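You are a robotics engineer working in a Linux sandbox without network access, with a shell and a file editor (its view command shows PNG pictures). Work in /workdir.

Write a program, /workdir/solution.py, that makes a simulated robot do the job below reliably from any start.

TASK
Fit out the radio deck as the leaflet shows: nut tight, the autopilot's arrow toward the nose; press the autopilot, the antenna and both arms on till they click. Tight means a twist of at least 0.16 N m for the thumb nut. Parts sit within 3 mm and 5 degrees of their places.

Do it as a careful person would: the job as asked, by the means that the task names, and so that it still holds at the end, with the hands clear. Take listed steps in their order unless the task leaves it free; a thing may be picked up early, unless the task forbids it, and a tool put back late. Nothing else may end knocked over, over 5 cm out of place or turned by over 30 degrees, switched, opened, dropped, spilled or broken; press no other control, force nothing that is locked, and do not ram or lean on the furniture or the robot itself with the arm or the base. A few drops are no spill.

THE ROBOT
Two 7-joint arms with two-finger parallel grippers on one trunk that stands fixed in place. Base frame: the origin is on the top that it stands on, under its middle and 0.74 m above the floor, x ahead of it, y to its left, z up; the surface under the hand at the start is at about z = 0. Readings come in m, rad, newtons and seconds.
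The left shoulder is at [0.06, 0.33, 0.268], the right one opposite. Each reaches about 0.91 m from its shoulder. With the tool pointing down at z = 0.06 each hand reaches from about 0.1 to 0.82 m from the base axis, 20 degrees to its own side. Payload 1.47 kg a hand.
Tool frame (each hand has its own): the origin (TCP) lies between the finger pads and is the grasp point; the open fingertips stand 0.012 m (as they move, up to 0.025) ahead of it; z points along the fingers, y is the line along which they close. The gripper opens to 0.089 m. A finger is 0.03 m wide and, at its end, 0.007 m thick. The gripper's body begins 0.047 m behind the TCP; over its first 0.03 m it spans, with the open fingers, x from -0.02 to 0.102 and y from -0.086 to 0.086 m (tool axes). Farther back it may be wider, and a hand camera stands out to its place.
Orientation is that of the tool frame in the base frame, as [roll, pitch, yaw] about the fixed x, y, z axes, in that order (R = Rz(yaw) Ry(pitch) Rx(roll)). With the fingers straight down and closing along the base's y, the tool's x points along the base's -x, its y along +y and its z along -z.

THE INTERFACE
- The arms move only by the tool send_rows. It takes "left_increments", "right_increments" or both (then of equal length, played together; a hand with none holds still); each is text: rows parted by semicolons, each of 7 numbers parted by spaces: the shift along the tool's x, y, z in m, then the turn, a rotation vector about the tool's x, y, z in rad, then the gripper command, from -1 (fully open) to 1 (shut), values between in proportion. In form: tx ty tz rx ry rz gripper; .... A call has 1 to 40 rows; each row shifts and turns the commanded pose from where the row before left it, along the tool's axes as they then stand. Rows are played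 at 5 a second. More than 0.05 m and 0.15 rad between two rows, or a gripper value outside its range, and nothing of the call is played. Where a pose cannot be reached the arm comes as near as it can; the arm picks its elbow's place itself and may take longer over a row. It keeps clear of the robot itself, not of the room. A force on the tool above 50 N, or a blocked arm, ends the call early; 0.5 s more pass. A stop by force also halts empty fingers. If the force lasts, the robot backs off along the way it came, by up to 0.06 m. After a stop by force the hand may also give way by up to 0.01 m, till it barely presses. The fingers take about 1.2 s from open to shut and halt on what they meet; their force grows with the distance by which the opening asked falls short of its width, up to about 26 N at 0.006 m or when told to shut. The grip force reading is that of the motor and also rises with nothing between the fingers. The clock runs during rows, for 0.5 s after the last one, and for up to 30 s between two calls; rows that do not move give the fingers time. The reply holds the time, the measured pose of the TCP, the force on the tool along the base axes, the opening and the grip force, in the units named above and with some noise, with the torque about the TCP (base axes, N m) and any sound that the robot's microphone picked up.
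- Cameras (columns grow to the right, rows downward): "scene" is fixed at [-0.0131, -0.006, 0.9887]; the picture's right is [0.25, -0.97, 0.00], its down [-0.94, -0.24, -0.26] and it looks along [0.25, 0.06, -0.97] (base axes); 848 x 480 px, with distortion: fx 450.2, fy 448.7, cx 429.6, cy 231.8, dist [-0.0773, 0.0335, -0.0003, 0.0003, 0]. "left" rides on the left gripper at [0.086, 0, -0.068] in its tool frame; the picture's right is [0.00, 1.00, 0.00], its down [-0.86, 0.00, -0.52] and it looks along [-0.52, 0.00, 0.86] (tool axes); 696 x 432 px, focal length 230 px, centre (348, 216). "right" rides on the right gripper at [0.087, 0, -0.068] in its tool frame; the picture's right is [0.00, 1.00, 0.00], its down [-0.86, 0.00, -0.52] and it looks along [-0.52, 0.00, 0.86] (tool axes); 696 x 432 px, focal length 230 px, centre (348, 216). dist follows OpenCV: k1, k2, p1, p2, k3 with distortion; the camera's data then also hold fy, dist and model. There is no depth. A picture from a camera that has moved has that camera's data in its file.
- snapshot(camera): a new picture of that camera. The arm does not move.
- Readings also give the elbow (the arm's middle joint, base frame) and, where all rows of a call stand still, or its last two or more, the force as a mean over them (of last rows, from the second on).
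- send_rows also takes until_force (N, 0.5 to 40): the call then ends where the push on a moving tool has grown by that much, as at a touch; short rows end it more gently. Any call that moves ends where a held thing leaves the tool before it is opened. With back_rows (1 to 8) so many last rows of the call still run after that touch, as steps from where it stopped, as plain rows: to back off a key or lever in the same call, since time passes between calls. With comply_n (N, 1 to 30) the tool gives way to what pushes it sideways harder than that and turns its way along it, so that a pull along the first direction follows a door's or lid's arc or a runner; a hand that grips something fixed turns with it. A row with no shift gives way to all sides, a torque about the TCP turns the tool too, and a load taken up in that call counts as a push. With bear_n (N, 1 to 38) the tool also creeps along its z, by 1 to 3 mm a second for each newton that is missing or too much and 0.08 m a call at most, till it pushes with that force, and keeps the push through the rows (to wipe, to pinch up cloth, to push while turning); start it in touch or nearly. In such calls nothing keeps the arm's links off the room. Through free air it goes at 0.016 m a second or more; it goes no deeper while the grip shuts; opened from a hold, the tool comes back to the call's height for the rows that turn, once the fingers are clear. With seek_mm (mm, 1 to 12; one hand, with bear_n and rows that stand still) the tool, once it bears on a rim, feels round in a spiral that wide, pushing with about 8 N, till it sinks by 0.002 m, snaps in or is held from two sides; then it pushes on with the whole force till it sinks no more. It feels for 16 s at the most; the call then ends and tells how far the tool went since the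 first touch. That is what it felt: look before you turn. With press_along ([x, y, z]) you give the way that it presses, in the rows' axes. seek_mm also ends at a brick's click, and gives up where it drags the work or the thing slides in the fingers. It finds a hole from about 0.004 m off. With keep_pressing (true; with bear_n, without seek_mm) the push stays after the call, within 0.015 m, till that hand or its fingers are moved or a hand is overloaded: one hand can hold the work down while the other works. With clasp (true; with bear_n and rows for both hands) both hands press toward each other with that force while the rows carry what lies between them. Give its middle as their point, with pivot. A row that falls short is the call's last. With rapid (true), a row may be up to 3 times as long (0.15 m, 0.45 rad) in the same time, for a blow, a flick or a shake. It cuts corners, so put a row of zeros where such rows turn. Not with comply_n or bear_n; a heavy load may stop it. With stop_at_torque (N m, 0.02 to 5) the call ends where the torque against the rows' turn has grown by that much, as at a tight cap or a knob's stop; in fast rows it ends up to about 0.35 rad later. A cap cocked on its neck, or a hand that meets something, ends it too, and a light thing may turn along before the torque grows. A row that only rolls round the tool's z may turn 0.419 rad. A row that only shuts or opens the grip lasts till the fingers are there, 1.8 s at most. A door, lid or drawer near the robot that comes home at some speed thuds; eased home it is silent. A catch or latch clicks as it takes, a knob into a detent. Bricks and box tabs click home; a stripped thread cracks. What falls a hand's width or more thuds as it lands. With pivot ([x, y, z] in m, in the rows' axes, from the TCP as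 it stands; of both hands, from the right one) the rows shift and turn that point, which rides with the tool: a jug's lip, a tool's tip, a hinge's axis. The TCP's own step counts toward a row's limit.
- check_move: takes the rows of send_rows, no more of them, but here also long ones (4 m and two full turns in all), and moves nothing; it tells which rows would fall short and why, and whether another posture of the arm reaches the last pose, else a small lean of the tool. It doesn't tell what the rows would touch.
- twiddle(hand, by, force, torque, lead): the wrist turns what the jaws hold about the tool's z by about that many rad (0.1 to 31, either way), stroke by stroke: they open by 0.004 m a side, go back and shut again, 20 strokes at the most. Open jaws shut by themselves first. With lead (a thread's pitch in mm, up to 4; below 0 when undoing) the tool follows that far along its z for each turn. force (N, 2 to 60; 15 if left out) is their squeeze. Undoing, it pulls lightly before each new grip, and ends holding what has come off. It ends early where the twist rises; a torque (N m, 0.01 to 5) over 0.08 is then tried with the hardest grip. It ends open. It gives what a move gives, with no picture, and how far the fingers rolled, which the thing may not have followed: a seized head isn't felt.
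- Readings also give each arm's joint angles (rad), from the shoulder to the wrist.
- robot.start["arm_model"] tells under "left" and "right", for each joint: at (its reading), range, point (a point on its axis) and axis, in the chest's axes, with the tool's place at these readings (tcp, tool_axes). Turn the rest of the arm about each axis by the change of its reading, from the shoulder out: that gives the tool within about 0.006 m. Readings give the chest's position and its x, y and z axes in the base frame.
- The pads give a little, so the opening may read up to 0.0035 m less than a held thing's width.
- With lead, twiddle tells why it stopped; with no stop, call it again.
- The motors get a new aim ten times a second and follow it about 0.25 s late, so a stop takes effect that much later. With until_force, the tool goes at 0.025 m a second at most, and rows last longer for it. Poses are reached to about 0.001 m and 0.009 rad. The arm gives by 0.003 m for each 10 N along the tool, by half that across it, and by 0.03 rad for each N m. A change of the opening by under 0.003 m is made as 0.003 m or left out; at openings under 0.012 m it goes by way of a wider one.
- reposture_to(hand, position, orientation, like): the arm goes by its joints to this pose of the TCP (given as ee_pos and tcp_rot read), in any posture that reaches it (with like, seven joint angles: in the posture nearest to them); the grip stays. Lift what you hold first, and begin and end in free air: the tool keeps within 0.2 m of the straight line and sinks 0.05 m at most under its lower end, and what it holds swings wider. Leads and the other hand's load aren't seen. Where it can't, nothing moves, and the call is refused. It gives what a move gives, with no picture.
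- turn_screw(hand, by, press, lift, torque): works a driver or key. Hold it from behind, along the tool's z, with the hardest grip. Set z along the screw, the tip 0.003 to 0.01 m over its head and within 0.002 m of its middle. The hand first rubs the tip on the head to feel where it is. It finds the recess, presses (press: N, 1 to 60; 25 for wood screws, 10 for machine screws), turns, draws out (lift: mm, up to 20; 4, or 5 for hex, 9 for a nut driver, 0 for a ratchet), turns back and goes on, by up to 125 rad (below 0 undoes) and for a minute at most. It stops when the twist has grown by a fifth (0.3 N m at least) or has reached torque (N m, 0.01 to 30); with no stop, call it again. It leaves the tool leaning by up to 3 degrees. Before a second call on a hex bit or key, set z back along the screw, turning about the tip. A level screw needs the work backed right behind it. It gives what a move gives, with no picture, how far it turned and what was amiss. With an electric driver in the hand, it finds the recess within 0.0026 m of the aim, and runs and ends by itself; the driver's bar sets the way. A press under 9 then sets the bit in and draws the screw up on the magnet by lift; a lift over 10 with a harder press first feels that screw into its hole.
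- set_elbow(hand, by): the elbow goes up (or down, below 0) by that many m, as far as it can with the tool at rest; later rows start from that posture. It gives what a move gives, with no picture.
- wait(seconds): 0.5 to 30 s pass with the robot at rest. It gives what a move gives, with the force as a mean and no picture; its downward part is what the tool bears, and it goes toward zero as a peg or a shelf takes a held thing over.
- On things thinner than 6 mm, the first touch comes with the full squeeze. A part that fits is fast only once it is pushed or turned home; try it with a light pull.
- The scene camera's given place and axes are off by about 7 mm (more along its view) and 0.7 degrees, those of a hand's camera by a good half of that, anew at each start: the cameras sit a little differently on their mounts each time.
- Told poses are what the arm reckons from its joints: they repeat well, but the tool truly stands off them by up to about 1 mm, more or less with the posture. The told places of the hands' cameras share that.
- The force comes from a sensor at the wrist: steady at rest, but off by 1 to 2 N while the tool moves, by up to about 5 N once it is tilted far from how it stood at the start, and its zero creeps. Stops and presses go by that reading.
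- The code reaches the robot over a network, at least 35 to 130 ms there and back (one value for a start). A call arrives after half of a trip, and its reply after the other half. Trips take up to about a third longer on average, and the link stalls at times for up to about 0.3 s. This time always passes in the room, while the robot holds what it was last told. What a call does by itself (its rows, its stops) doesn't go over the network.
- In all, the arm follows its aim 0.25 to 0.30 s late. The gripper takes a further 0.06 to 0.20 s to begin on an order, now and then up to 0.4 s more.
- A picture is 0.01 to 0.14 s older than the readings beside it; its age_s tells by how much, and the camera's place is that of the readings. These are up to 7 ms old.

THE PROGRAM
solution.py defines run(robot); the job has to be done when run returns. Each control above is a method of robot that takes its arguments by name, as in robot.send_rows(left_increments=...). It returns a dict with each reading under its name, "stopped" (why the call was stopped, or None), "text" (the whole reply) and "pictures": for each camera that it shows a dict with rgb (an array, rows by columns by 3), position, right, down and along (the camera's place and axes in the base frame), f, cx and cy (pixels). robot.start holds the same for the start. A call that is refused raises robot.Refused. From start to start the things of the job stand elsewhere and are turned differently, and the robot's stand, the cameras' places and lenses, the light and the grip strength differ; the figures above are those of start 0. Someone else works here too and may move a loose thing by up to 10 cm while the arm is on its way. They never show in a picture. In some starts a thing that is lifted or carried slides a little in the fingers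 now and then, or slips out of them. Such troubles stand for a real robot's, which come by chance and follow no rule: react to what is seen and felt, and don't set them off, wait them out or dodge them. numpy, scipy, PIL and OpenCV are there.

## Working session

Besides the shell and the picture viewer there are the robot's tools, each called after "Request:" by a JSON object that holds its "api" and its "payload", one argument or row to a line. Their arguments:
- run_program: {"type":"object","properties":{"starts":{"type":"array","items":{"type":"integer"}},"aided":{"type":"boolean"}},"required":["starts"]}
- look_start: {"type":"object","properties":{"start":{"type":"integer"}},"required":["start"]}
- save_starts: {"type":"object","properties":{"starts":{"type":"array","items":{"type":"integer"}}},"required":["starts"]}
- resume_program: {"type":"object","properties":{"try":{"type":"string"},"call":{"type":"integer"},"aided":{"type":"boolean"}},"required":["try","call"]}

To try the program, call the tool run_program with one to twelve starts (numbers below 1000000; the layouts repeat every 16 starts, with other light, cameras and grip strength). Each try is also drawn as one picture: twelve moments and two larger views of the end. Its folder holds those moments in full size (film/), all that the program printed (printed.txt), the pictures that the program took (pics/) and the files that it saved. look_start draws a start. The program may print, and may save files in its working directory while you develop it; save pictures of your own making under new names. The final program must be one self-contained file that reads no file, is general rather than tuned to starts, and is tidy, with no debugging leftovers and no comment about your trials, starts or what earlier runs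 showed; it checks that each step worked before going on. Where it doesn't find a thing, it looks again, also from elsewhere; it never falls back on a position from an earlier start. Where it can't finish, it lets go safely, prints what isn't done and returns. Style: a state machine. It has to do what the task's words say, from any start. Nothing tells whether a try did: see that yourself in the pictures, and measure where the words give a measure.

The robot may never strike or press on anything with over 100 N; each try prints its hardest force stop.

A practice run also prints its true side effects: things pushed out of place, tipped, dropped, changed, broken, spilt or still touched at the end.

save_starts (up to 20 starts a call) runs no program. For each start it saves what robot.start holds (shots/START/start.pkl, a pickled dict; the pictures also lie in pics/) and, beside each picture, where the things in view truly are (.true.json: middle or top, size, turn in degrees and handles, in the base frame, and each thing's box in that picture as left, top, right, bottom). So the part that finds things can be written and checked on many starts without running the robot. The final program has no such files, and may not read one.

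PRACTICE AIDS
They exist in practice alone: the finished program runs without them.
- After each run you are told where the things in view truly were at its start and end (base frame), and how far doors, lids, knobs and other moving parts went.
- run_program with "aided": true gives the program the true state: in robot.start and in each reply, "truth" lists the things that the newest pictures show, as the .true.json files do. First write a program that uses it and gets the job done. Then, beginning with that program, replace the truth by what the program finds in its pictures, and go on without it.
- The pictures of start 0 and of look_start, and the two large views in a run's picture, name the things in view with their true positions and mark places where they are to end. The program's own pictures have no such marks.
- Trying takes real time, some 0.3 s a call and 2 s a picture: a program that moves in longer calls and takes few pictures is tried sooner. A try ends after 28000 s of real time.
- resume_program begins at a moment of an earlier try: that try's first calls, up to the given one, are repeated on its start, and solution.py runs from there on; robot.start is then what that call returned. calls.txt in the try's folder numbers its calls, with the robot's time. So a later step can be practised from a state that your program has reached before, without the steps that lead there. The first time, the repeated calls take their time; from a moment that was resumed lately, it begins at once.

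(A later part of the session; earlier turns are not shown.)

```bash
cd /workdir && cat src/g_find.py src/h_room.py
```

```text
# ---------------------------------------------------------------- finding things

# How far a pose may be off, in shifts and turns
LYING = (0.006, 0.006, 0.0004, 0.003, 0.003, 0.15)
HELD = (0.0005, 0.001, 0.001, 0.004, 0.004, 0.01)
SWIVELLED = (*HELD[:5], 0.04)
SLID = (0.002, 0.001, 0.002, 0.02, 0.08, 0.05)
FIXED = (0.002, 0.002, 0.001, 0.002, 0.002, 0.005)
FREE = (0.003, 0.003, 0.003, 0.1, 0.1, 0.1)
SEED_STEP = 0.002


class Sighting:
    """A pose of a thing, fitted to pictures, and how well they bear it out."""

    def __init__(self, kind, place, views, spread=LYING, reaches=(4, 2.5, 2), axes=None):
        about = pose(apply(place, kind.shape.middle), axes)

        def moved(x):
            return about @ twist(x) @ inverse(about) @ place

        def target(view):
            from_base = inverse(view.pose)
            return view, kind.shape, lambda x: from_base @ moved(x), lambda x: view.scene

        x, self.covariance, support = fit([target(view) for view in views], spread, reaches, 2 + 20 * kind.shape.radius)
        self.pose, self.doubt = moved(x), np.sqrt(self.covariance[:2, :2].trace())
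        good, edges = support.sum(0)
        gain, self.pixels, whole = sum(view.weigh(kind.shape, self.pose) for view in views)
        self.support, self.agreement = good / max(edges, 12), gain / max(self.pixels, 30)
        self.share = self.pixels / max(whole, 1)
        self.score = gain * self.support ** 1.5
        self.merit = self.support + min(self.agreement, 0.45) / 2 - max(0.7 - self.share, 0) / 2
        self.sound = self.support > 0.6 and self.agreement > 0.15 and self.share > 0.3 and self.merit > 0.82


def grid(*lines):
    return np.stack(np.meshgrid(*lines, indexing='ij'), -1).reshape(-1, len(lines))


def flat_poses(rows):
    """Poses on the table for rows of x, y and yaw."""
    t = np.tile(np.eye(4), (len(rows), 1, 1))
    t[:, :2, 3] = rows[:, :2]
    t[:, 0, 0] = t[:, 1, 1] = np.cos(rows[:, 2])
    t[:, 1, 0] = np.sin(rows[:, 2])
    t[:, 0, 1] = -t[:, 1, 0]
    return t


def climb(kind, rest, row, steps, views):
    """Improves the x, y and yaw of a resting thing by the colours alone; returns the evidence and the pose."""
    for shrink in (0.5, 0.5, 0.25):
        rows = row + grid(*[(-1, 0, 1)] * 3) * steps * shrink
        scores = sum(view.rate(kind.skin, flat_poses(rows) @ rest) for view in views)
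        row = rows[scores.argmax()]
    return scores.max(), flat_poses(row[None])[0] @ rest


def best_views(views, spot, radius, count=3):
    """The pictures that show most of the surroundings of a spot."""
    ring = np.array(spot) + grid((-0.5, 0, 0.5), (-0.5, 0, 0.5), [0]) * radius
    worth = []
    for view in views:
        seen = apply(inverse(view.pose), ring)
        worth.append(view.behind(seen)[3].mean() ** 2 / (seen[4] ** 2).sum())
    return [views[k] for k in np.argsort(worth)[::-1][:count] if worth[k] > 0.15 * max(worth)]


def seeds(kind, views, zone, heights, count):
    """Spots within the zone (lowest and highest x and y) where the pictures have much of the kind's unexplained colour."""
    lines = [*(np.arange(low, high, SEED_STEP) for low, high in np.transpose(zone)), heights]
    points, total, weight = grid(*lines), 0, 1e-6
    for view in views:
        seen = apply(inverse(view.pose), points)
        gain, in_sight = view.evidence(seen, kind.colour)
        nearness = in_sight / (seen ** 2).sum(1)
        total, weight = total + np.maximum(gain, 0) * nearness, weight + nearness
    blur = np.clip(kind.shape.radius / 3, 0.004, 0.012) / SEED_STEP * np.array([1, 1, 0.35])
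    amount = ndimage.gaussian_filter((total / weight).reshape([len(line) for line in lines]), blur)
    peaks = np.flatnonzero((amount == ndimage.maximum_filter(amount, (4 * blur).astype(int) + 1)) & (amount > 0.04))
    return points[peaks[np.argsort(-amount.ravel()[peaks])[:count]]]


def leaders(entries, count, share):
    """The best entries by their first item, as far as they reach that share of the best."""
    ranked = sorted(entries, key=lambda entry: -entry[0])
    return [entry for entry in ranked[:count] if entry[0] > max(share * ranked[0][0], 0)]


def sight_resting(kind, spot, views):
    """Sightings of a thing of this kind that rests on the table near the spot, on any of its sides."""
    step = min(kind.shape.radius / 4, 0.012)
    steps, finalists = np.array([step, step, rad(15)]), []
    for rest in kind.stances:
        rest = shifted(rest, -apply(rest, kind.anchor) * (1, 1, 0))
        arc = 360 // len(kind.symmetries) if abs(rest[2, 2]) > 0.99 else 360
        rows = grid(*[np.arange(-2, 3)] * 2, np.arange(arc // 15)) * steps + (*spot[:2], 0)
        scores = sum(view.rate(kind.skin, flat_poses(rows) @ rest) for view in views)
        sectors = np.round((rows[:, 2] - rows[scores.argmax(), 2]) / rad(60)) % 6
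        for sector in np.unique(sectors):
            best = np.where(sectors == sector, scores, -np.inf).argmax()
            finalists.append((scores[best], rest, rows[best]))
    places = [climb(kind, rest, row, steps, views)[1] for _, rest, row in leaders(finalists, 12, 0.6)]
    finalists = [(sum(view.weigh(kind.shape, place)[0] for view in views), place) for place in places]
    return [Sighting(kind, place, views) for _, place in leaders(finalists, 7, 0.7)]


def sight_aloft(kind, spot, views):
    """Sightings of a thing of this kind that lies on or against others at the spot, turned any way."""
    chance = np.random.default_rng(0)

    def placed(axes, anchors):
        places = np.tile(np.eye(4), (len(axes), 1, 1))
        places[:, :3, :3], places[:, :3, 3] = axes, anchors - axes @ kind.anchor
        return places

    places = placed(Rotation.from_quat(chance.normal(size=(1500, 4))).as_matrix(), spot)
    for count, spread in ((40, 1), (40, 0.7), (30, 0.5), (24, 0.35), (16, 0.25), (12, 0.15)):
        scores, kept = sum(view.rate(kind.skin, places) for view in views), []
        while len(kept) < count and np.isfinite(scores.max()):
            kept.append(places[scores.argmax()])
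            traces = np.einsum('nij,sij->ns', places[:, :3, :3], (kept[-1] @ kind.symmetries)[:, :3, :3])
            scores[traces.max(1) > 1 + 2 * np.cos(rad(20))] = -np.inf
        places = np.repeat(kept, 25, 0)
        nudges = chance.normal(size=(len(places), 6)) * spread * (np.arange(len(places)) % 25 > 0)[:, None]
        places = placed(Rotation.from_rotvec(0.2 * nudges[:, 3:]).as_matrix() @ places[:, :3, :3],
                        places[:, :3] @ (*kind.anchor, 1) + 0.2 * kind.shape.radius * nudges[:, :3])
    return [Sighting(kind, place, views, FREE, (4, 3, 2, 2)) for place in kept]


def search(kind, views, zone, odds=None):
    """The sound sightings of a thing of this kind within the zone: on the table, or given the odds of a pose, aloft."""
    resting = np.clip(apply(kind.stances[0], kind.anchor)[2], 0.01, 0.022)
    sight, heights = (sight_aloft, np.arange(0.005, 0.085, 0.006)) if odds else (sight_resting, [resting])
    sightings = []
    for spot in seeds(kind, views, zone, heights, 3 if odds else 6):
        chosen = best_views(views, spot, kind.shape.radius)
        if chosen and all(s.merit < 1.05 for s in sightings):
            candidates = [(s.score * (odds(s.pose) if odds else 1), s) for s in sight(kind, spot, chosen)]
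            sightings += [s for _, s in leaders(candidates, 1, 0)]
    for s in sightings: note(kind.name, 'aloft' * bool(odds), 'at', s.pose[:3, 3], f'up {s.pose[2, 2]:.2f} score {s.score:.0f} agree {s.agreement:.2f} support {s.support:.2f} px {s.pixels:.0f} share {s.share:.2f}')  #dev
    return [s for s in sightings if s.sound]


def find_standing(kind, views, xs, ys, yaws):
    """The best pose of a large upright thing among these places and turns, with the evidence for it."""
    rows = grid(xs, ys, yaws)
    scores = sum(np.concatenate([view.rate(kind.skin, flat_poses(piece)) for piece in np.array_split(rows, 20)])
                 for view in views)
    steps = np.array([line[1] - line[0] for line in (xs, ys, yaws)])
    return climb(kind, np.eye(4), rows[scores.argmax()], steps, views)


def calibrate(arm, views, deck, others, doubt):
    """Finds how the hand's camera sits on its mount, from pictures of the deck; returns the deck's pose as it sees it."""
    def target(view):
        def from_base(x):
            return inverse(view.told @ twist(x[:6]))

        def scene(x):
            return [(view.gripper, from_base(x) @ view.tool)] + [(t.shape, from_base(x) @ t.pose) for t in others]

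        return view, deck.shape, lambda x: from_base(x) @ deck.pose @ flat_pose(*x[6:]), scene

    x, _, support = fit([target(view) for view in views], [0.004] * 3 + [0.01] * 3 + doubt, (12, 8, 5, 3, 2, 2))
    note('calibrated', arm.name, x * 1000, support.T)  #dev
    if support[:, 0].sum() < max(0.7 * support[:, 1].sum(), 200):
        raise Trouble(f'the {arm.name} camera does not see the deck well')
    arm.mount_error, arm.calibrated = twist(x[:6]), True
    return deck.pose @ flat_pose(*x[6:])
def note(*a): pass  #dev
def mm(v): return np.round(np.asarray(v) * 1000, 1)  #dev
def diff(a, b, c=(0, 0, 0)): return f'{mm(apply(b, c) - apply(a, c))} {np.degrees(turn_vector(b[:3, :3] @ a[:3, :3].T)).round(1)}'  #dev
def tell(s): return f'sup {s.support:.2f} agr {s.agreement:.2f} px {s.pixels:.0f} share {s.share:.2f} sd {mm(np.sqrt(np.diag(s.covariance))[:3])}'  #dev
# ---------------------------------------------------------------- the room

SIDE_WALL, BACK_WALL = -0.76, 0.383  # from the deck
ARMS_APART = 0.18
CELL, LEVELS = 0.005, np.arange(0, 0.051, 0.01)


def hand_boxes(narrow, wide):
    """Boxes in the tool's frame round the gripper at all openings between two; y counts to both sides."""
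    near, far, tip = narrow * 500, wide * 500, fingertip(narrow) * 1000
    fingers = [[(-16.7, near - 0.3, -44), (16.7, far + 8, tip)], [(-9.5, near, -44), (9.5, far + 14.5, tip - 7.2)],
               [(-19, near, -80), (19, far + 45, tip - 37)]]
    body = [[(-30, -1, -140), (30, 64, -44)], [(-41, -1, -160), (41, 45, -68)]]
    camera = [[(0, -1, -110), (108, 34, -44)], [(0, -1, -110), (120, 30, -68)]]
    return np.array(fingers + body + camera) / 1000


def headroom(boxes, tools, points, table=True, run_up=0.1, berth=0.0):
    """How far each tool pose, come along its z from the run-up, can go on before a box meets a point or the table.

    Points that lie within the berth beside a box count as in its way.
    """
    room, widened = np.full(len(tools), 1.0), boxes + berth * np.array([(-1, 0, 0), (1, 1, 0)])
    for first in range(0, len(tools) if len(points) else 0, 200):
        piece = tools[first:first + 200]
        local = piece[:, :3, :3].transpose(0, 2, 1).astype(np.float32) @ (points.T - piece[:, :3, 3:]).astype(np.float32)
        x, y, z = local[:, 0], np.abs(local[:, 1]), local[:, 2]
        for low, high in widened.astype(np.float32):
            under = (x > low[0]) & (x < high[0]) & (y > low[1]) & (y < high[1]) & (z > low[2] - run_up)
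            room[first:first + 200] = np.minimum(room[first:first + 200], np.where(under, z, 1).min(1) - high[2])
    if table:
        corners = np.array([(x, s * high[1], high[2]) for low, high in boxes for x in (low[0], high[0]) for s in (-1, 1)])
        heights = (tools[:, 2, :3] @ corners.T).min(1) + tools[:, 2, 3] - 0.001
        room = np.minimum(room, heights / np.maximum(-tools[:, 2, 2], 0.1))
    return room


def thinned(points, spacing):
    return points[np.unique(np.round(points / spacing).astype(int) @ (1, 2000, 4000000), return_index=True)[1]]


class Room:
    """The things on the table, where it has been seen bare, and how the arms get about among them."""

    def __init__(self, arms):
        self.arms = arms
        self.stand = Thing(Kind('stand', stand_shape([arm.shoulder for arm in arms]), UNKNOWN), np.eye(4))
        self.deck, self.fixtures = Thing(DECK), []
        self.loose = [Thing(kind) for kind in LOOSE]
        self.cells = grid(np.arange(0, 0.7, CELL), np.arange(-0.45, 0.95, CELL), LEVELS).reshape(140, -1, len(LEVELS), 3)
        self.seen, self.free = np.zeros((2, *self.cells.shape[:3]), bool)
        self.bench = np.zeros(self.cells.shape[:2], bool)
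        self.clutter, self.failures = np.zeros((0, 3)), []

    def things(self, *without):
        return [t for t in (self.stand, self.deck, *self.fixtures, *self.loose) if t.pose is not None and t not in without]

    def lost(self):
        return [thing for thing in self.loose if thing.near is not None]

    def covered(self, *without):
        """For each cell of the table, its distance from the nearest known thing."""
        empty = np.ones(self.cells.shape[:2], bool)
        for thing in self.things(*without):
            index = np.round((apply(thing.pose, thing.shape.cloud) - self.cells[0, 0, 0])[:, :2] / CELL).astype(int)
            empty[tuple(np.clip(index, 0, np.array(empty.shape) - 1).T)] = False
        return ndimage.distance_transform_edt(empty) * CELL

    def chart(self, views):
        """Notes where these pictures show the bare table; what none of them sees through is clutter."""
        for view in views:
            row, column, backdrop, in_sight = view.behind(apply(inverse(view.pose), self.cells))
            in_sight &= backdrop == TABLE
            bench, brown = (in_sight & (view.likeness[colour, row, column] > 0.7) for colour in (TABLE, BROWN))
            self.seen |= in_sight
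            self.free |= bench | brown
            self.bench |= bench[..., 0]
        solid = np.logical_and.accumulate(~self.free, 2) & (self.seen[..., 0] & (self.covered() > 0.02))[..., None]
        solid = ndimage.binary_opening(solid, np.ones((2, 2, 1)))
        self.clutter = self.cells[solid & ~ndimage.binary_erosion(solid)]

    def obstacles(self, spot, radius, *without):
        """Points on all that stands round the spot: dense near it, sparse farther off."""
        points = np.vstack([self.clutter] + [apply(t.pose, t.shape.cloud) for t in self.things(*without)])
        distance = np.linalg.norm(points - spot, axis=1)
        return np.vstack([points[distance < radius], thinned(points[(distance >= radius) & (distance < radius + 0.19)], 0.014)])

    def odds(self, thing, place):
        """How likely the thing is to lie so off the table: not at all in free air, and little if sunk into others."""
        cloud = apply(place, thing.shape.cloud)
        gaps = np.min([other.shape.gap(apply(inverse(other.pose), cloud)) for other in self.things(thing)], 0)
        sunk = ((gaps < -0.001) | (cloud[:, 2] < -0.001)).mean()
        return max(1 - 4 * sunk, 0.2) * (gaps.min() < 0.004)

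    def parking(self, arm):
        """Where an arm waits while the other works."""
        if arm is self.arms[0]:
            return tool_pose((0.12, 0.87, 0.33), rad(85))
        deck_y = np.inf if self.deck.pose is None else self.deck.pose[1, 3]
        return tool_pose((0.3, min(-0.33, deck_y - 0.55), 0.4), 0)

    def leeway(self, arm, joints):
        """By how much more than they must the arm's links keep off the table, the walls, the fixtures and the robot."""
        links, other = arm.links(joints), self.arms[arm is self.arms[0]]
        parked = other.links(other.solve(self.parking(other))[0])[0]
        gaps = [links[:, :-1, 2] - 0.09, np.linalg.norm(links[:, :, None] - parked, axis=3).min(2) - ARMS_APART]
        if self.deck.pose is not None:
            x, y = self.deck.pose[:2, 3]
            gaps += [links[..., 1] - (y + SIDE_WALL + 0.07), x + BACK_WALL - 0.065 - links[..., 0]]
        for fixture in self.fixtures:
            points = apply(inverse(fixture.pose), links[:, :-1]).reshape(-1, 3)
            gaps.append(fixture.shape.gap(points).reshape(len(links), -1) - (0.075 if fixture.kind is BOARD else 0.045))
        posts = [(arm.shoulder, links[:, 10:-1], 0.12), (other.shoulder, links, ARMS_APART), (Z, links[:, :-1], 0.085)]
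        for top, points, need in posts:
            gaps.append(np.linalg.norm(np.maximum(points - top, (-9, -9, 0)), axis=2) - need)
        return np.hstack(gaps).min(1)

    def strain(self, arm, tools):
        """What speaks against each tool pose for the arm: endless where it is out of reach."""
        if not len(tools):
            return np.zeros(0)
        joints, good = arm.solve(tools)
        leeway = self.leeway(arm, joints)
        cost = (0.25 * (joints[:, 6] / 2.85) ** 4 + 0.3 * (joints[:, 4] / 1.9) ** 2 + np.maximum(1.1 - joints[:, 3], 0)
                + np.maximum(-0.9 - joints[:, 1], 0) + 25 * np.maximum(0.03 - leeway, 0))
        return np.where(good & (leeway > 0), cost, np.inf)

    def strain_at(self, arm, spots):
        """The same for the fingers straight down on spots of the table, but never endless."""
        headings = np.arctan2(*(spots - arm.shoulder)[:, 1::-1].T)
        return self.strain(arm, np.array([tool_pose(spot + Z * 0.03, h) for spot, h in zip(spots, headings)])).clip(0, 3)

    def way_is_clear(self, arm, stops):
        """Whether the arm and its load get by the joints from one posture to the next without coming near anything."""
        joints = np.vstack([np.linspace(start, end, int(np.abs(end - start).max() / 0.04) + 2)[1:]
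                            for start, end in zip(stops, stops[1:])])
        if self.leeway(arm, joints).min() < min(self.leeway(arm, stops[0][None])[0], 0) - 0.006:
            return False
        tools, berth = arm.forward(joints)[0], np.array([-1, 1])[:, None] * 0.006
        points = np.vstack([self.clutter] + [apply(t.pose, t.shape.cloud) for t in self.things(self.stand)])
        points = thinned(points[points[:, 2] > tools[:, 2, 3].min() - 0.13], 0.006)
        boxes = hand_boxes(0.011, arm.opening) * ((1, 0, 1), (1, 1, 1))
        clear = headroom(boxes + berth, tools, points, run_up=0) > 0
        if arm.load:
            corners, places = arm.load.shape.corners, tools @ arm.in_hand
            clear &= headroom((corners.min(0), corners.max(0)) + berth[None], places, points, table=False, run_up=0) > 0
            clear &= (places[:, 2, :3] @ corners.T).min(1) + places[:, 2, 3] > 0.006
        return clear.all()

    def routes(self, arm, target):
        """Lists of stops on the way to the target, the lowest and shortest first."""
        yield [target]
        start = arm.tool
        (start_joints, end_joints), _ = arm.solve([start, target])
        halfway, swung, unswung = arm.forward(np.array([(start_joints + end_joints) / 2, [end_joints[0], *start_joints[1:]],
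                                                        [start_joints[0], *end_joints[1:]]]))[0]
        middle, top = (start[:3, 3] + target[:3, 3]) / 2, max(start[2, 3], target[2, 3])
        detours = [[pose(middle, halfway[:3, :3])], [pose((0.33, *middle[1:]), halfway[:3, :3])], [swung], [unswung],
                   [pose((0.33, *end[1:3, 3]), halfway[:3, :3]) for end in (start, target)]]
        for rise, detour in itertools.product((0.015, 0.04, 0.09, 0.16, 0.26), detours):
            stops = [shifted(stop, Z * (top + rise - stop[2, 3])) for stop in (start, *detour, target)]
            yield [*stops[1:-1], target]
            yield [*stops, target]

    def try_travel(self, arm, target):
        """Takes the tool to the target through free air, if there is a way."""
        refusals = 0
        for route in self.routes(arm, target):
            joints, good = arm.solve(route)
            if refusals < 4 and good.all() and self.way_is_clear(arm, [arm.joints, *joints]):
                for stop, angles in zip(route, joints):
                    before = arm.tool, arm.joints
                    if not arm.reposture(stop, angles):
                        break
                else:
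                    return True
                if arm.stopped:
                    arm.reposture(*before)
                    return False
                refusals += 1
        return False

    def travel(self, arm, target):
        if not self.try_travel(arm, target):
            raise Trouble(f'the {arm.name} arm finds no free way')

    def free_spots(self, thing):
        """Places on the bare bench with room for the thing and the fingers, and how much room is to spare."""
        clearance = np.minimum(self.covered(thing), ndimage.distance_transform_edt(ndimage.binary_closing(
            self.bench | (self.covered() < 0.01), iterations=2)) * CELL)[::4, ::4] - thing.shape.radius
        roomy = clearance > 0.012
        return self.cells[::4, ::4, 0][roomy], clearance[roomy]
```

```bash
cd /workdir && cat src/i_plan.py src/j_eyes.py
```

```text
# ---------------------------------------------------------------- choosing grips and places

DEPTHS = np.arange(-0.024, 0.0165, 0.001)
SHIFTS = np.array([0, 3, -3, 6, -6, 11, -11, 19, -19, 30, -30]) / 1000
# Ways to set the jaws: the room between each finger and the part, the berth that the hand gives to others, and the cost
WIDE_JAWS = (0.006, 0.0015, 0), (0.0025, 0.0015, 0.8), (0.0025, 0, 2)
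SNUG_JAWS = (0.003, 0, 0), (0.0018, 0, 0.3)
REGRIP, STEEPEST, LONGEST_DRAG, LONGEST_FALL = 6.0, rad(62), 0.04, 0.016
HAND_CAMERA = (0.086, 0, -0.068)


@functools.cache
class Grips:
    """The lines along which the jaws can come onto a kind of thing, and the cost of a hold at each depth on them."""

    def __init__(self, kind):
        tools, widths, costs = [], [], []
        for number, (axis, middle, size) in enumerate(kind.pinches):
            across, u, v = np.roll(np.eye(3), -axis, 0)
            flat = middle + grid(*[[0] if k == axis else np.linspace(-0.5, 0.5, 17) for k in range(3)]) * size
            width, tip = size[axis], fingertip(size[axis])
            lines = []
            for angle, side in grid(rad(np.arange(0, 360, 15)), (1, -1)):
                z = np.cos(angle) * u + np.sin(angle) * v
                x = np.cross(side * across, z)
                lines += [pose(middle + x * shift - z * tip, np.c_[x, side * across, z])
                          for shift in SHIFTS if abs(shift) < np.abs(x) @ size / 2 + 0.0105]
            lines = np.array(lines)
            local = (flat - lines[:, None, :3, 3]) @ lines[:, :3, :3]
            bite = (tip + DEPTHS[:, None] - local[:, None, :, 2]) * (np.abs(local[:, None, :, 0]) < 0.0145)
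            touching = (bite > 0.0005) & (bite < 0.032)
            count = np.maximum(touching.sum(2), 0.1)
            lever = touching @ (flat - middle) / count[..., None]
            off_centre = (touching @ local[:, :, :1])[..., 0] / count
            sight = middle - lines[:, :3] @ (*HAND_CAMERA, 1)
            end_on = sight[:, 2:] ** 2 / (sight ** 2).sum(1, keepdims=True)
            cost = (np.log(count.max() / count) + ((lever / (0.011, 0.011, 0.04)) ** 2).sum(2) + (off_centre / 0.012) ** 2
                    + 2 * end_on ** 4 + 8 * DEPTHS + 0.8 * number)
            limit = headroom(hand_boxes(width + 0.003, width + 0.003), lines, kind.shape.cloud, table=False)
            costs.append(np.where((bite.max(2) > 0.0035) & (DEPTHS <= limit[:, None]), cost, np.inf))
            tools.append(lines)
            widths.append(np.full(len(lines), width))
        self.tools, self.widths, self.costs = (np.concatenate(column) for column in (tools, widths, costs))


class Access:
    """What it costs to have the jaws on a thing in one pose, for each line and depth; without an arm, on a bare table.

    With a fall, the thing may be let go up to that high where the fingers would meet the table first.
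    """

    def __init__(self, room, thing, place, jaws, arm=None, steepest=STEEPEST, fall=0.0):
        grips = Grips(thing.kind)
        places = place @ thing.kind.symmetries
        tools = places[:, None] @ grips.tools
        tilt = np.arccos(np.clip(-tools[..., 2, 2], -1, 1))
        cost = np.where(tilt < steepest, (tilt / rad(38)) ** 2 + 0.6 * tilt + 6 * np.abs(tools[..., 2, 1]), np.inf)
        cost[np.abs(tools[..., 2, 1]) > (0.7 if place is thing.pose else 0.3)] = np.inf
        points = np.zeros((0, 3))
        if arm:
            points = room.obstacles(apply(place, thing.shape.middle), thing.shape.radius + 0.04, thing)
            for poses in (tools, backed_off(tools)):
                cost[np.isfinite(cost)] += room.strain(arm, poses[np.isfinite(cost)])
            for failed_arm, failed in room.failures:
                alike = np.abs((tools - failed)[..., :3, :] * (1, 1, 1, 10)).max((2, 3)) < 0.3
                cost += REGRIP * alike * (failed_arm is arm)
        self.options, tables = [], []
        for spare, berth, price in jaws:
            limit = np.full(cost.shape, -1.0)
            for width in np.unique(grips.widths):
                chosen = np.isfinite(cost) & (grips.widths == width)
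                limit[chosen] = headroom(hand_boxes(width, width + 2 * spare), tools[chosen], points, berth=berth) - 0.0006
            self.options += [(copy, spare) for copy in places]
            lack = np.maximum(DEPTHS - limit[..., None], 0) * np.abs(np.cos(tilt))[..., None]
            tables.append(np.where(lack <= fall, cost[..., None] + price + 2 * (lack > 0) + 250 * lack, np.inf))
        self.tables = np.concatenate(tables)
        self.costs = self.tables.min(0)

    def best(self, line, depth):
        """The thing's pose, among those that look the same, and the room beside each finger."""
        return self.options[self.tables[:, line, depth].argmin()]


class Move:
    """One carry: the grip in the thing's frame, the way out from where it lies, and where it goes."""

    def __init__(self, arm, grip, width, source, spare):
        self.arm, self.grip, self.width, self.source, self.spare = arm, grip, width, source, spare
        self.way_out, self.target, self.release, self.final = np.zeros(3), None, 0.0, False

    @property
    def tool(self):
        return self.source @ self.grip


class Planner:
    """Plans the next carry of a thing toward its seat, by way of the table if it has to be turned over or fetched."""

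    def __init__(self, room, arms, thing, step):
        self.room, self.arms, self.thing, self.grips = room, arms, thing, Grips(thing.kind)
        self.seat = Access(room, thing, room.deck.pose @ step.seat, SNUG_JAWS, arms[0], step.steepest)
        self.seat.costs += 1.5 * np.maximum(self.grips.costs - 2, 0)
        if step.fastening == 'screw':
            self.seat.costs[np.abs(self.grips.tools[:, :2, 3]).max(1) > 0.001] = np.inf
        rests, tips = thing.kind.rests, thing.kind.tips
        takings = [Access(room, thing, rest, WIDE_JAWS[:1]).costs + self.grips.costs for rest in rests]
        self.landings = [Access(room, thing, rest, WIDE_JAWS[:1], fall=LONGEST_FALL) for rest in rests + tips]
        self.left_to_do = np.full(len(rests + tips), np.inf)
        for _ in range(5):
            self.by_table = np.array([rest.costs + REGRIP + cost for rest, cost in zip(self.landings, self.left_to_do)])
            onward = np.minimum(self.by_table.min(0), self.seat.costs)
            self.left_to_do[:len(rests)] = [(taking + onward).min() for taking in takings]
            self.left_to_do[len(rests):] = [self.left_to_do[0] + 3 * angle_between(tip[2, :3], Z) ** 4 for tip in tips]

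    def totals(self, arm, place):
        """The arm's access to the thing at that place, and the cost of the whole way to the seat for each hold."""
        access = Access(self.room, self.thing, place, WIDE_JAWS, arm)
        onward = np.minimum(self.by_table.min(0), self.seat.costs) if arm is self.arms[0] else self.by_table.min(0) + 2
        return access, access.costs + self.grips.costs + onward

    def next_move(self):
        """The best carry from where the thing lies, if there is one."""
        candidates = []
        for arm in self.arms:
            if not candidates or min(entry[0] for entry in candidates) > REGRIP:
                access, totals = self.totals(arm, self.thing.pose)
                candidates += [(totals[line].min(), arm, access, line, totals[line].argmin())
                               for line in np.argsort(totals.min(1))[:30] if np.isfinite(totals[line].min())]
        for _, arm, access, line, depth in sorted(candidates, key=lambda entry: entry[0]):
            move = Move(arm, along(self.grips.tools[line], DEPTHS[depth]), self.grips.widths[line], *access.best(line, depth))
            move.final = arm is self.arms[0] and self.seat.costs[line, depth] <= self.by_table[:, line, depth].min()
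            move.cost = _  #dev
            if move.final:
                move.target, move.release = self.seat.best(line, depth)
            else:
                number = self.by_table[:, line, depth].argmin()
                rest, move.release = self.landings[number].best(line, depth)
                left_to_do = self.left_to_do[number] if number < len(self.thing.kind.rests) else None
            if self.find_way_out(move) and (move.final or self.find_stopover(move, rest, left_to_do)):
                return move
        return None

    def passage(self, shifts):
        """How near the thing comes to anything that it does not touch now, when it is shifted by each of the shifts."""
        shape, place = self.thing.shape, self.thing.pose
        reach = shape.radius + np.linalg.norm(shifts, axis=1).max()
        local = apply(inverse(place), self.room.obstacles(self.thing.middle, reach, self.thing))
        others = local[(np.linalg.norm(local - shape.middle, axis=1) < reach) & (shape.gap(local) > 0.001)]
        gaps = []
        for moved in others - (shifts @ place[:3, :3])[:, None]:
            gaps.append(shape.gap(moved[((moved - shape.middle) ** 2).sum(1) < (shape.radius + 0.004) ** 2]).min(initial=1))
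        return np.array(gaps)

    def ways_out(self):
        """Paths on which the thing gets out from under and between others: straight up, or after a step aside."""
        rise, paths = np.r_[2:20:2, 20:46:5][:, None] * Z / 1000, []
        if self.thing.middle[2] > DECK_TOP / 1000 or self.passage(rise).min() > 0.0005:
            paths.append(np.vstack([np.zeros(3), rise]))
        for length, heading in grid((0.008, 0.016, 0.026, 0.038, 0.052), rad(np.arange(0, 360, 22.5))):
            aside = np.linspace(0, (length * np.cos(heading), length * np.sin(heading), 0.002), int(length / 0.004) + 1)
            if len(paths) < 6 and self.passage(aside).min() > 0.0005 and self.passage(aside[-1] + rise).min() > 0.003:
                paths.append(np.vstack([aside, aside[-1] + rise]))
        return paths

    def hand_gets_by(self, arm, width, tool, shifts):
        tools = np.array([shifted(tool, shift) for shift in shifts])
        points = self.room.obstacles(self.thing.middle, self.thing.shape.radius + 0.09, self.thing)
        return headroom(hand_boxes(width, width), tools, points).min() > -0.001 and self.room.strain(arm, tools).max() < np.inf

    def find_way_out(self, move):
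        for path in self.ways_out:
            move.way_out = path[-1] - Z * 0.045
            if self.hand_gets_by(move.arm, move.width, move.tool, [*path, move.way_out + Z * CARRY_HEIGHT]):
                return True
        return False

    def touches(self, arm):
        """Poses in which the shut fingertips touch the thing's top and nothing else, the best first."""
        cloud = apply(self.thing.pose, self.thing.shape.cloud)
        top = cloud[cloud[:, 2] > cloud[:, 2].max() - 0.001].mean(0)
        corners = grid((0, -0.012, 0.012), (0, -0.005, 0.005), [fingertip(0)])
        leans = [(0, 0), *grid(rad([15, 30, 45]), rad(np.arange(0, 360, 45)))]
        tools, costs = [], []
        for (lean, toward), heading in itertools.product(leans, rad(np.arange(0, 360, 30))):
            tool = pose(top, turn(lean * turn(Z * toward)[0])) @ tool_pose((0, 0, 0), heading)
            offsets = corners @ tool[:3, :3].T
            for k in np.flatnonzero(offsets[:, 2] < offsets[:, 2].min() + 0.0005):
                tools.append(shifted(tool, -offsets[k]))
                costs.append(3 * lean + 60 * np.linalg.norm(corners[k, :2]))
        tools, points = np.array(tools), self.room.obstacles(top, 0.06, self.thing)
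        costs += self.room.strain(arm, tools) + self.room.strain(arm, backed_off(tools))
        costs[headroom(hand_boxes(0, 0), tools, points) < 0.002] = np.inf
        return tools[np.argsort(costs)[:np.isfinite(costs).sum()]]

    def next_drag(self):
        """An arm, its pose on top of the thing and a shift that gets the thing into the open."""
        room, thing, shifts = self.room, self.thing, []
        for heading in rad(np.arange(0, 360, 15)):
            path = np.arange(0.004, 0.1, 0.004)[:, None] * turn(Z * heading)[0]
            shifts += list(path[np.minimum.accumulate(self.passage(path + Z * 0.002)) > 0][4::3])
        ends, points = thing.middle + np.reshape(shifts, (-1, 3)), room.obstacles(thing.middle, 0.2, thing)
        points = points[points[:, 2] > apply(thing.pose, thing.shape.corners)[:, 2].min() + 0.002]
        clearance = np.array([np.linalg.norm((points - end)[:, :2], axis=1).min(initial=1) for end in ends])
        costs = (60 * np.maximum(thing.shape.radius + 0.03 - clearance, 0) + room.strain_at(self.arms[0], ends)
                 + 5 * np.linalg.norm(ends - thing.middle, axis=1))
        for arm in self.arms:
            tools = self.touches(arm)
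            tools = tools[np.unique(np.geomspace(1, len(tools), 16).astype(int)) - 1] if len(tools) else tools
            for k, tool in itertools.product(np.argsort(costs)[:20], tools):
                shift = shifts[k] * min(1, LONGEST_DRAG / np.linalg.norm(shifts[k]))
                if self.hand_gets_by(arm, 0, tool, np.linspace(0, shift, 8)):
                    return arm, tool, shift
        thing.dead_ends.append(thing.pose)
        thing.lose()
        raise Trouble('no hand gets at it where it lies')

    def fits_seat(self, move, seat):
        """Whether the fingers, as they now hold the thing, keep clear of all else when it is in its seat."""
        tool = seat @ inverse(move.arm.in_hand)
        points = self.room.obstacles(seat[:3, 3], self.thing.shape.radius + 0.04, self.thing)
        boxes = hand_boxes(move.width, move.width + 2 * SNUG_JAWS[-1][0])
        clear = headroom(boxes, tool[None], points, berth=-0.001)[0] > -0.001
        return clear and np.isfinite(self.room.strain(move.arm, tool[None])[0])

    @staticmethod
    def fall(move, place):
        """How high over that place the thing is when the hand meets the table."""
        tool = place @ move.grip
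        return max(headroom(hand_boxes(move.width, move.width + 2 * move.release), tool[None], [])[0] * tool[2, 2], 0)

    def put_aside(self, move):
        """Turns a carry into one that ends on the table: on one of the thing's sides, or else as it hangs in the hand."""
        move.grip, move.final, move.release = inverse(move.arm.in_hand), False, WIDE_JAWS[0][0]
        choices = []
        for rest, left_to_do in zip(self.thing.kind.rests, self.left_to_do):
            for place in rest @ self.thing.kind.symmetries:
                lean, fall = 1 + (place @ move.grip)[2, 2], self.fall(move, place)
                if lean < 1 - np.cos(STEEPEST) and fall < LONGEST_FALL:
                    choices.append((left_to_do + 6 * lean + 600 * fall, place, left_to_do))
        hanging = tool_pose((0, 0, 0), 0) @ move.arm.in_hand
        hanging = shifted(hanging, -Z * apply(hanging, self.thing.shape.corners)[:, 2].min())
        choices = [*sorted(choices, key=lambda entry: entry[0])[:4], (None, hanging, None)]
        return any(self.find_stopover(move, place, left_to_do) for _, place, left_to_do in choices)

    def find_stopover(self, move, rest, left_to_do):
        """Chooses a free place on the table from which the thing is well taken up again, if it is known how it will lie."""
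        room, thing, main = self.room, self.thing, self.arms[0]
        rest = shifted(rest, -apply(rest, thing.shape.middle) * (1, 1, 0))
        fall = Z * self.fall(move, rest)
        spots, clearance = room.free_spots(thing)
        reach = np.linalg.norm((spots - main.shoulder)[:, :2], axis=1)
        costs = (30 * np.maximum(0.05 - clearance, 0) + 12 * np.maximum(np.abs(reach - 0.38) - 0.1, 0)
                 + np.linalg.norm(spots - move.source[:3, 3], axis=1))
        costs += room.strain_at(move.arm, spots)
        for _, failed in room.failures:
            costs += 3 * (np.linalg.norm((spots - failed[:3, 3])[:, :2], axis=1) < 0.08)
        choices = []
        for _ in range(min(8, len(spots))):
            best = costs.argmin()
            places = flat_poses(grid(*spots[best, :2, None], rad(np.arange(0, 360, 20)))) @ rest
            tools, points = shifted(places @ move.grip, fall), room.obstacles(spots[best], thing.shape.radius + 0.04, thing)
            strain = sum(room.strain(move.arm, t) for t in (tools, backed_off(tools), shifted(tools, Z * CARRY_HEIGHT)))
            strain[headroom(hand_boxes(move.width, move.width + 2 * move.release + 0.006), tools, points) < -0.001] = np.inf
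            choices += [(costs[best] + cost / 3, place) for cost, place in zip(strain, places) if np.isfinite(cost)]
            costs[np.linalg.norm(spots - spots[best], axis=1) < 0.05] = np.inf
        tried = []
        for cost, place in sorted(choices, key=lambda entry: entry[0]):
            if len(tried) < 10 and all(np.abs((place - other)[:3] * (1, 1, 1, 8)).max() > 0.7 for _, other in tried):
                onward = 0 if left_to_do is None else self.totals(main, place)[1].min()
                tried.append((cost + onward, place))
                if onward < (left_to_do or 0) + 1.2:
                    break
        cost, place = min(tried, key=lambda entry: entry[0], default=(np.inf, rest))
        move.target = shifted(place, fall)
        return np.isfinite(cost)
# ---------------------------------------------------------------- looking about

class Scout:
    """Takes pictures with the hands' cameras and keeps the room's things up to date."""

    def __init__(self, room):
        self.room = room

    def look(self, arm, *without):
        view = arm.look()
        view.expect(self.room.things(*without))
        return view

    def looks(self, arm, poses):
        """Pictures from those of the poses that the arm gets to."""
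        views = []
        for place in poses:
            if self.room.try_travel(arm, place):
                arm.grip(FULL_OPENING)
                views.append(self.look(arm))
        if not views:
            raise Trouble(f'the {arm.name} hand gets to no place to look from')
        return views

    def circuit(self, arm, spot, height=0.16):
        """Poses over the spot, or as near to it as the arm can be, with the hand turned three ways."""
        offset = (spot - arm.shoulder)[:2]
        home = arm.shoulder[:2] + 0.3 * unit(unit(offset) + (0.5, 0))
        points = self.room.obstacles(spot, 0.1, self.room.stand)
        poses = []
        for heading in rad([-100, 0, 100]):
            places = np.linspace(spot[:2], home, 15)
            tools = np.array([tool_pose((*p, height), np.arctan2(*(p - arm.shoulder[:2])[::-1]) + heading) for p in places])
            good = (self.room.strain(arm, tools) < 0.6) & (headroom(hand_boxes(0, FULL_OPENING + 0.03), tools, points) > 0.04)
            poses += list(tools[good][:1])
        return poses

    def overview(self):
        deck = self.room.deck.pose
        return ([tool_pose(apply(deck, (0.03, y, 0.23)), 0) for y in (-0.14, 0.09, 0.32)]
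                + [tool_pose(apply(deck, (0.08, y, 0.26)), 0, rad(31)) for y in (0.28, -0.06)])

    def bench(self, margin=0.0):
        """The lowest and highest x and y of the deck's share of the table."""
        x, y = self.room.deck.pose[:2, 3]
        return np.array([(0.03 - margin / 2, y - 0.29 - margin), (x + 0.22 + margin / 2, y + 0.42 + margin)])

    def show(self, views, *without):
        for view in views:
            view.expect(self.room.things(*without))

    def find_deck(self, views):
        evidence, place = find_standing(DECK, views, np.arange(0.2, 0.5, 0.015), np.arange(-0.2, 0.6, 0.015),
                                        rad(np.arange(-24, 25, 6)))
        if evidence > 2000:
            self.room.deck.pose = place
        return evidence > 2000

    def find_fixtures(self, views):
        room = self.room
        room.fixtures = [Thing(RAIL, room.deck.pose)]
        x, y = room.deck.pose[:2, 3]
        for _ in range(3):
            self.show(views)
            evidence, place = find_standing(BOARD, views, x + np.arange(0.11, 0.27, 0.015), y + np.arange(-0.7, 0.9, 0.03),
                                            rad([-3, 0, 3]))
            place = Sighting(BOARD, place, views, (0.01, 0.02, 0.0004, 0.003, 0.003, 0.05), (12, 8, 5, 3)).pose
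            note('board', round(evidence), place[:2, 3])  #dev
            if evidence > 1500:
                room.fixtures.append(Thing(BOARD, place))

    def find(self, thing, views, zone, thorough=False):
        """Looks for the thing on the table, and if thorough also on top of others; tells whether it is there."""
        self.show(views)
        found = [(s.merit, s) for s in search(thing.kind, views, zone)]
        if thorough and all(s.merit < 0.98 for _, s in found):
            aloft = search(thing.kind, views, zone, functools.partial(self.room.odds, thing))
            found += [(s.merit - 0.1, s) for s in aloft if s.agreement > 0.22 and s.share > 0.55]
        found = [(merit - 0.3 * any(apart(s.pose, place)[0] < 0.02 for place in thing.dead_ends), s) for merit, s in found]
        if found:
            thing.pose, thing.near = max(found, key=lambda entry: entry[0])[1].pose, None
        return bool(found)

    def review(self, views, things):
        """Lets the pictures correct the things' poses; those that are gone are lost. Tells whether all is as it was."""
        same = True
        for thing in things:
            self.show(views, thing)
            sighting = Sighting(thing.kind, thing.pose, views)
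            shift = apart(thing.pose, sighting.pose)[0] - 2 * sighting.doubt
            if sighting.pixels > 100 and sighting.share > 0.25 and sighting.agreement < 0.05 and sighting.support < 0.55:
                note('gone', thing.kind.name, thing.middle, tell(sighting))  #dev
                thing.lose()
                same = False
            elif sighting.sound and sighting.share > 0.6 and shift > 0.002:
                note('moved', thing.kind.name, diff(thing.pose, sighting.pose), tell(sighting))  #dev
                thing.pose, same = sighting.pose, False
        return same

    def search_round(self, arm, spot):
        """Looks round a spot from three sides for all that is lost."""
        views = self.looks(arm, self.circuit(arm, spot))
        self.review(views, [thing for thing in self.room.things() if not thing.fixed])
        for thing in self.room.lost():
            thing.sure = self.find(thing, views, spot[:2] + [[-0.16], [0.16]], thorough=True)

    def search_bench(self, arm):
        """Looks over the whole table from high up for all that is lost."""
        views = self.looks(arm, self.overview())
        self.review(views, [thing for thing in self.room.things() if not thing.fixed])
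        for thing in self.room.lost():
            self.find(thing, views, self.bench(0.1), thorough=True)

    def follow(self, thing, place, view):
        """Sights a thing anew from close by; tells whether it is known where it lies."""
        sighting = Sighting(thing.kind, place, [view])
        note('hover', diff(place, sighting.pose), tell(sighting))  #dev
        if sighting.support > 0.78 and sighting.doubt < 0.0013:
            thing.pose, thing.sure = sighting.pose, True
        elif thing.sure and sighting.support > 0.55 and apart(place, sighting.pose, thing.shape.middle)[0] < 0.005:
            thing.pose = place
        else:
            thing.lose()
        return thing.sure

    def in_hand(self, arm, view):
        """Sights the held thing, which may have sunk and turned between the fingers; tells whether it is still fit to go in."""
        kind, tool = arm.load.kind, view.tool
        expected, pinch = tool @ arm.in_hand, along(tool, fingertip(arm.opening) - 0.006)

        def sight(place, spread):
            return Sighting(kind, place, [view], spread, axes=tool[:3, :3])

        best = first = sight(expected, SLID)
        if first.support < 0.75:
            rows = grid(np.arange(-6, 7, 2) / 1000, np.arange(-2, 13, 2) / 1000, rad(np.arange(-40, 41, 5)))
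            places = np.array([shifted(pinch @ twist([x, 0, 0, 0, angle, 0]), -Z * drop) for x, drop, angle in rows])
            places = places @ inverse(pinch) @ expected
            scores, others = view.rate(kind.skin, places), [sight(shifted(expected, -Z * drop), SLID) for drop in (0.003, 0.006)]
            for _ in range(7):
                k = scores.argmax()
                others.append(sight(places[k], SLID))
                scores[np.abs((rows - rows[k]) / (0.003, 0.003, 0.13)).max(1) < 1] = -np.inf
            other = max(others, key=lambda s: s.support - 0.4 * apart(s.pose, expected)[1])
            best = other if other.support > first.support + 0.18 else first
        turned = apart(best.pose, expected)[1]
        note('  loose', diff(arm.in_hand, inverse(tool) @ best.pose, kind.shape.middle), tell(best), f'sd turn {np.degrees(np.sqrt(best.covariance[4, 4])):.1f}', '' if best is first else f'first {first.support:.2f}')  #dev
        if turned < max(rad(2.5), 2.5 * np.sqrt(best.covariance[4, 4])):
            best = sight(shifted(expected, apply(best.pose - expected, kind.shape.middle)),
                         SWIVELLED if kind is SERVO_ARM else HELD)
        if best.support < 0.5:
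            return True
        # The picture tells little of the distance along its ray: take the one that is likeliest for a thing that sinks.
        slide = apply(best.pose @ inverse(expected), pinch[:3, 3]) - pinch[:3, 3]
        ray, weights = unit(apply(expected, kind.shape.middle) - view.pose[:3, 3]), np.array([1, 1, 0.2])
        place = shifted(best.pose, -ray * (weights * ray @ slide) / (weights * ray @ ray))
        note('in hand', diff(arm.in_hand, inverse(tool) @ place, kind.shape.middle), f'sup {best.support:.2f}')  #dev
        arm.in_hand = inverse(tool) @ place
        return turned < rad(12)

    def fitted(self, thing, seat, views):
        """Whether the pictures show the thing in its seat; where they show it out of it, its pose is set right."""
        self.show(views, thing)
        sighting = Sighting(thing.kind, seat, views, FREE)
        shift = apart(seat, sighting.pose, thing.shape.middle)[0]
        weights = 0.55, 0.55, len(thing.kind.symmetries) <= 2  # a tilt is told less well than a turn, which round things lack
        angle = np.linalg.norm(turn_vector(sighting.pose[:3, :3] @ seat[:3, :3].T) * weights)
        note('fitted', thing.kind.name, diff(seat, sighting.pose, thing.shape.middle), tell(sighting))  #dev
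        thing.fixed = sighting.support > 0.6 and shift < 0.0027 and angle < rad(4.2)
        thing.pose, thing.near = seat if thing.fixed else sighting.pose, None
        if sighting.support <= 0.6:
            thing.lose()
        return thing.fixed
```

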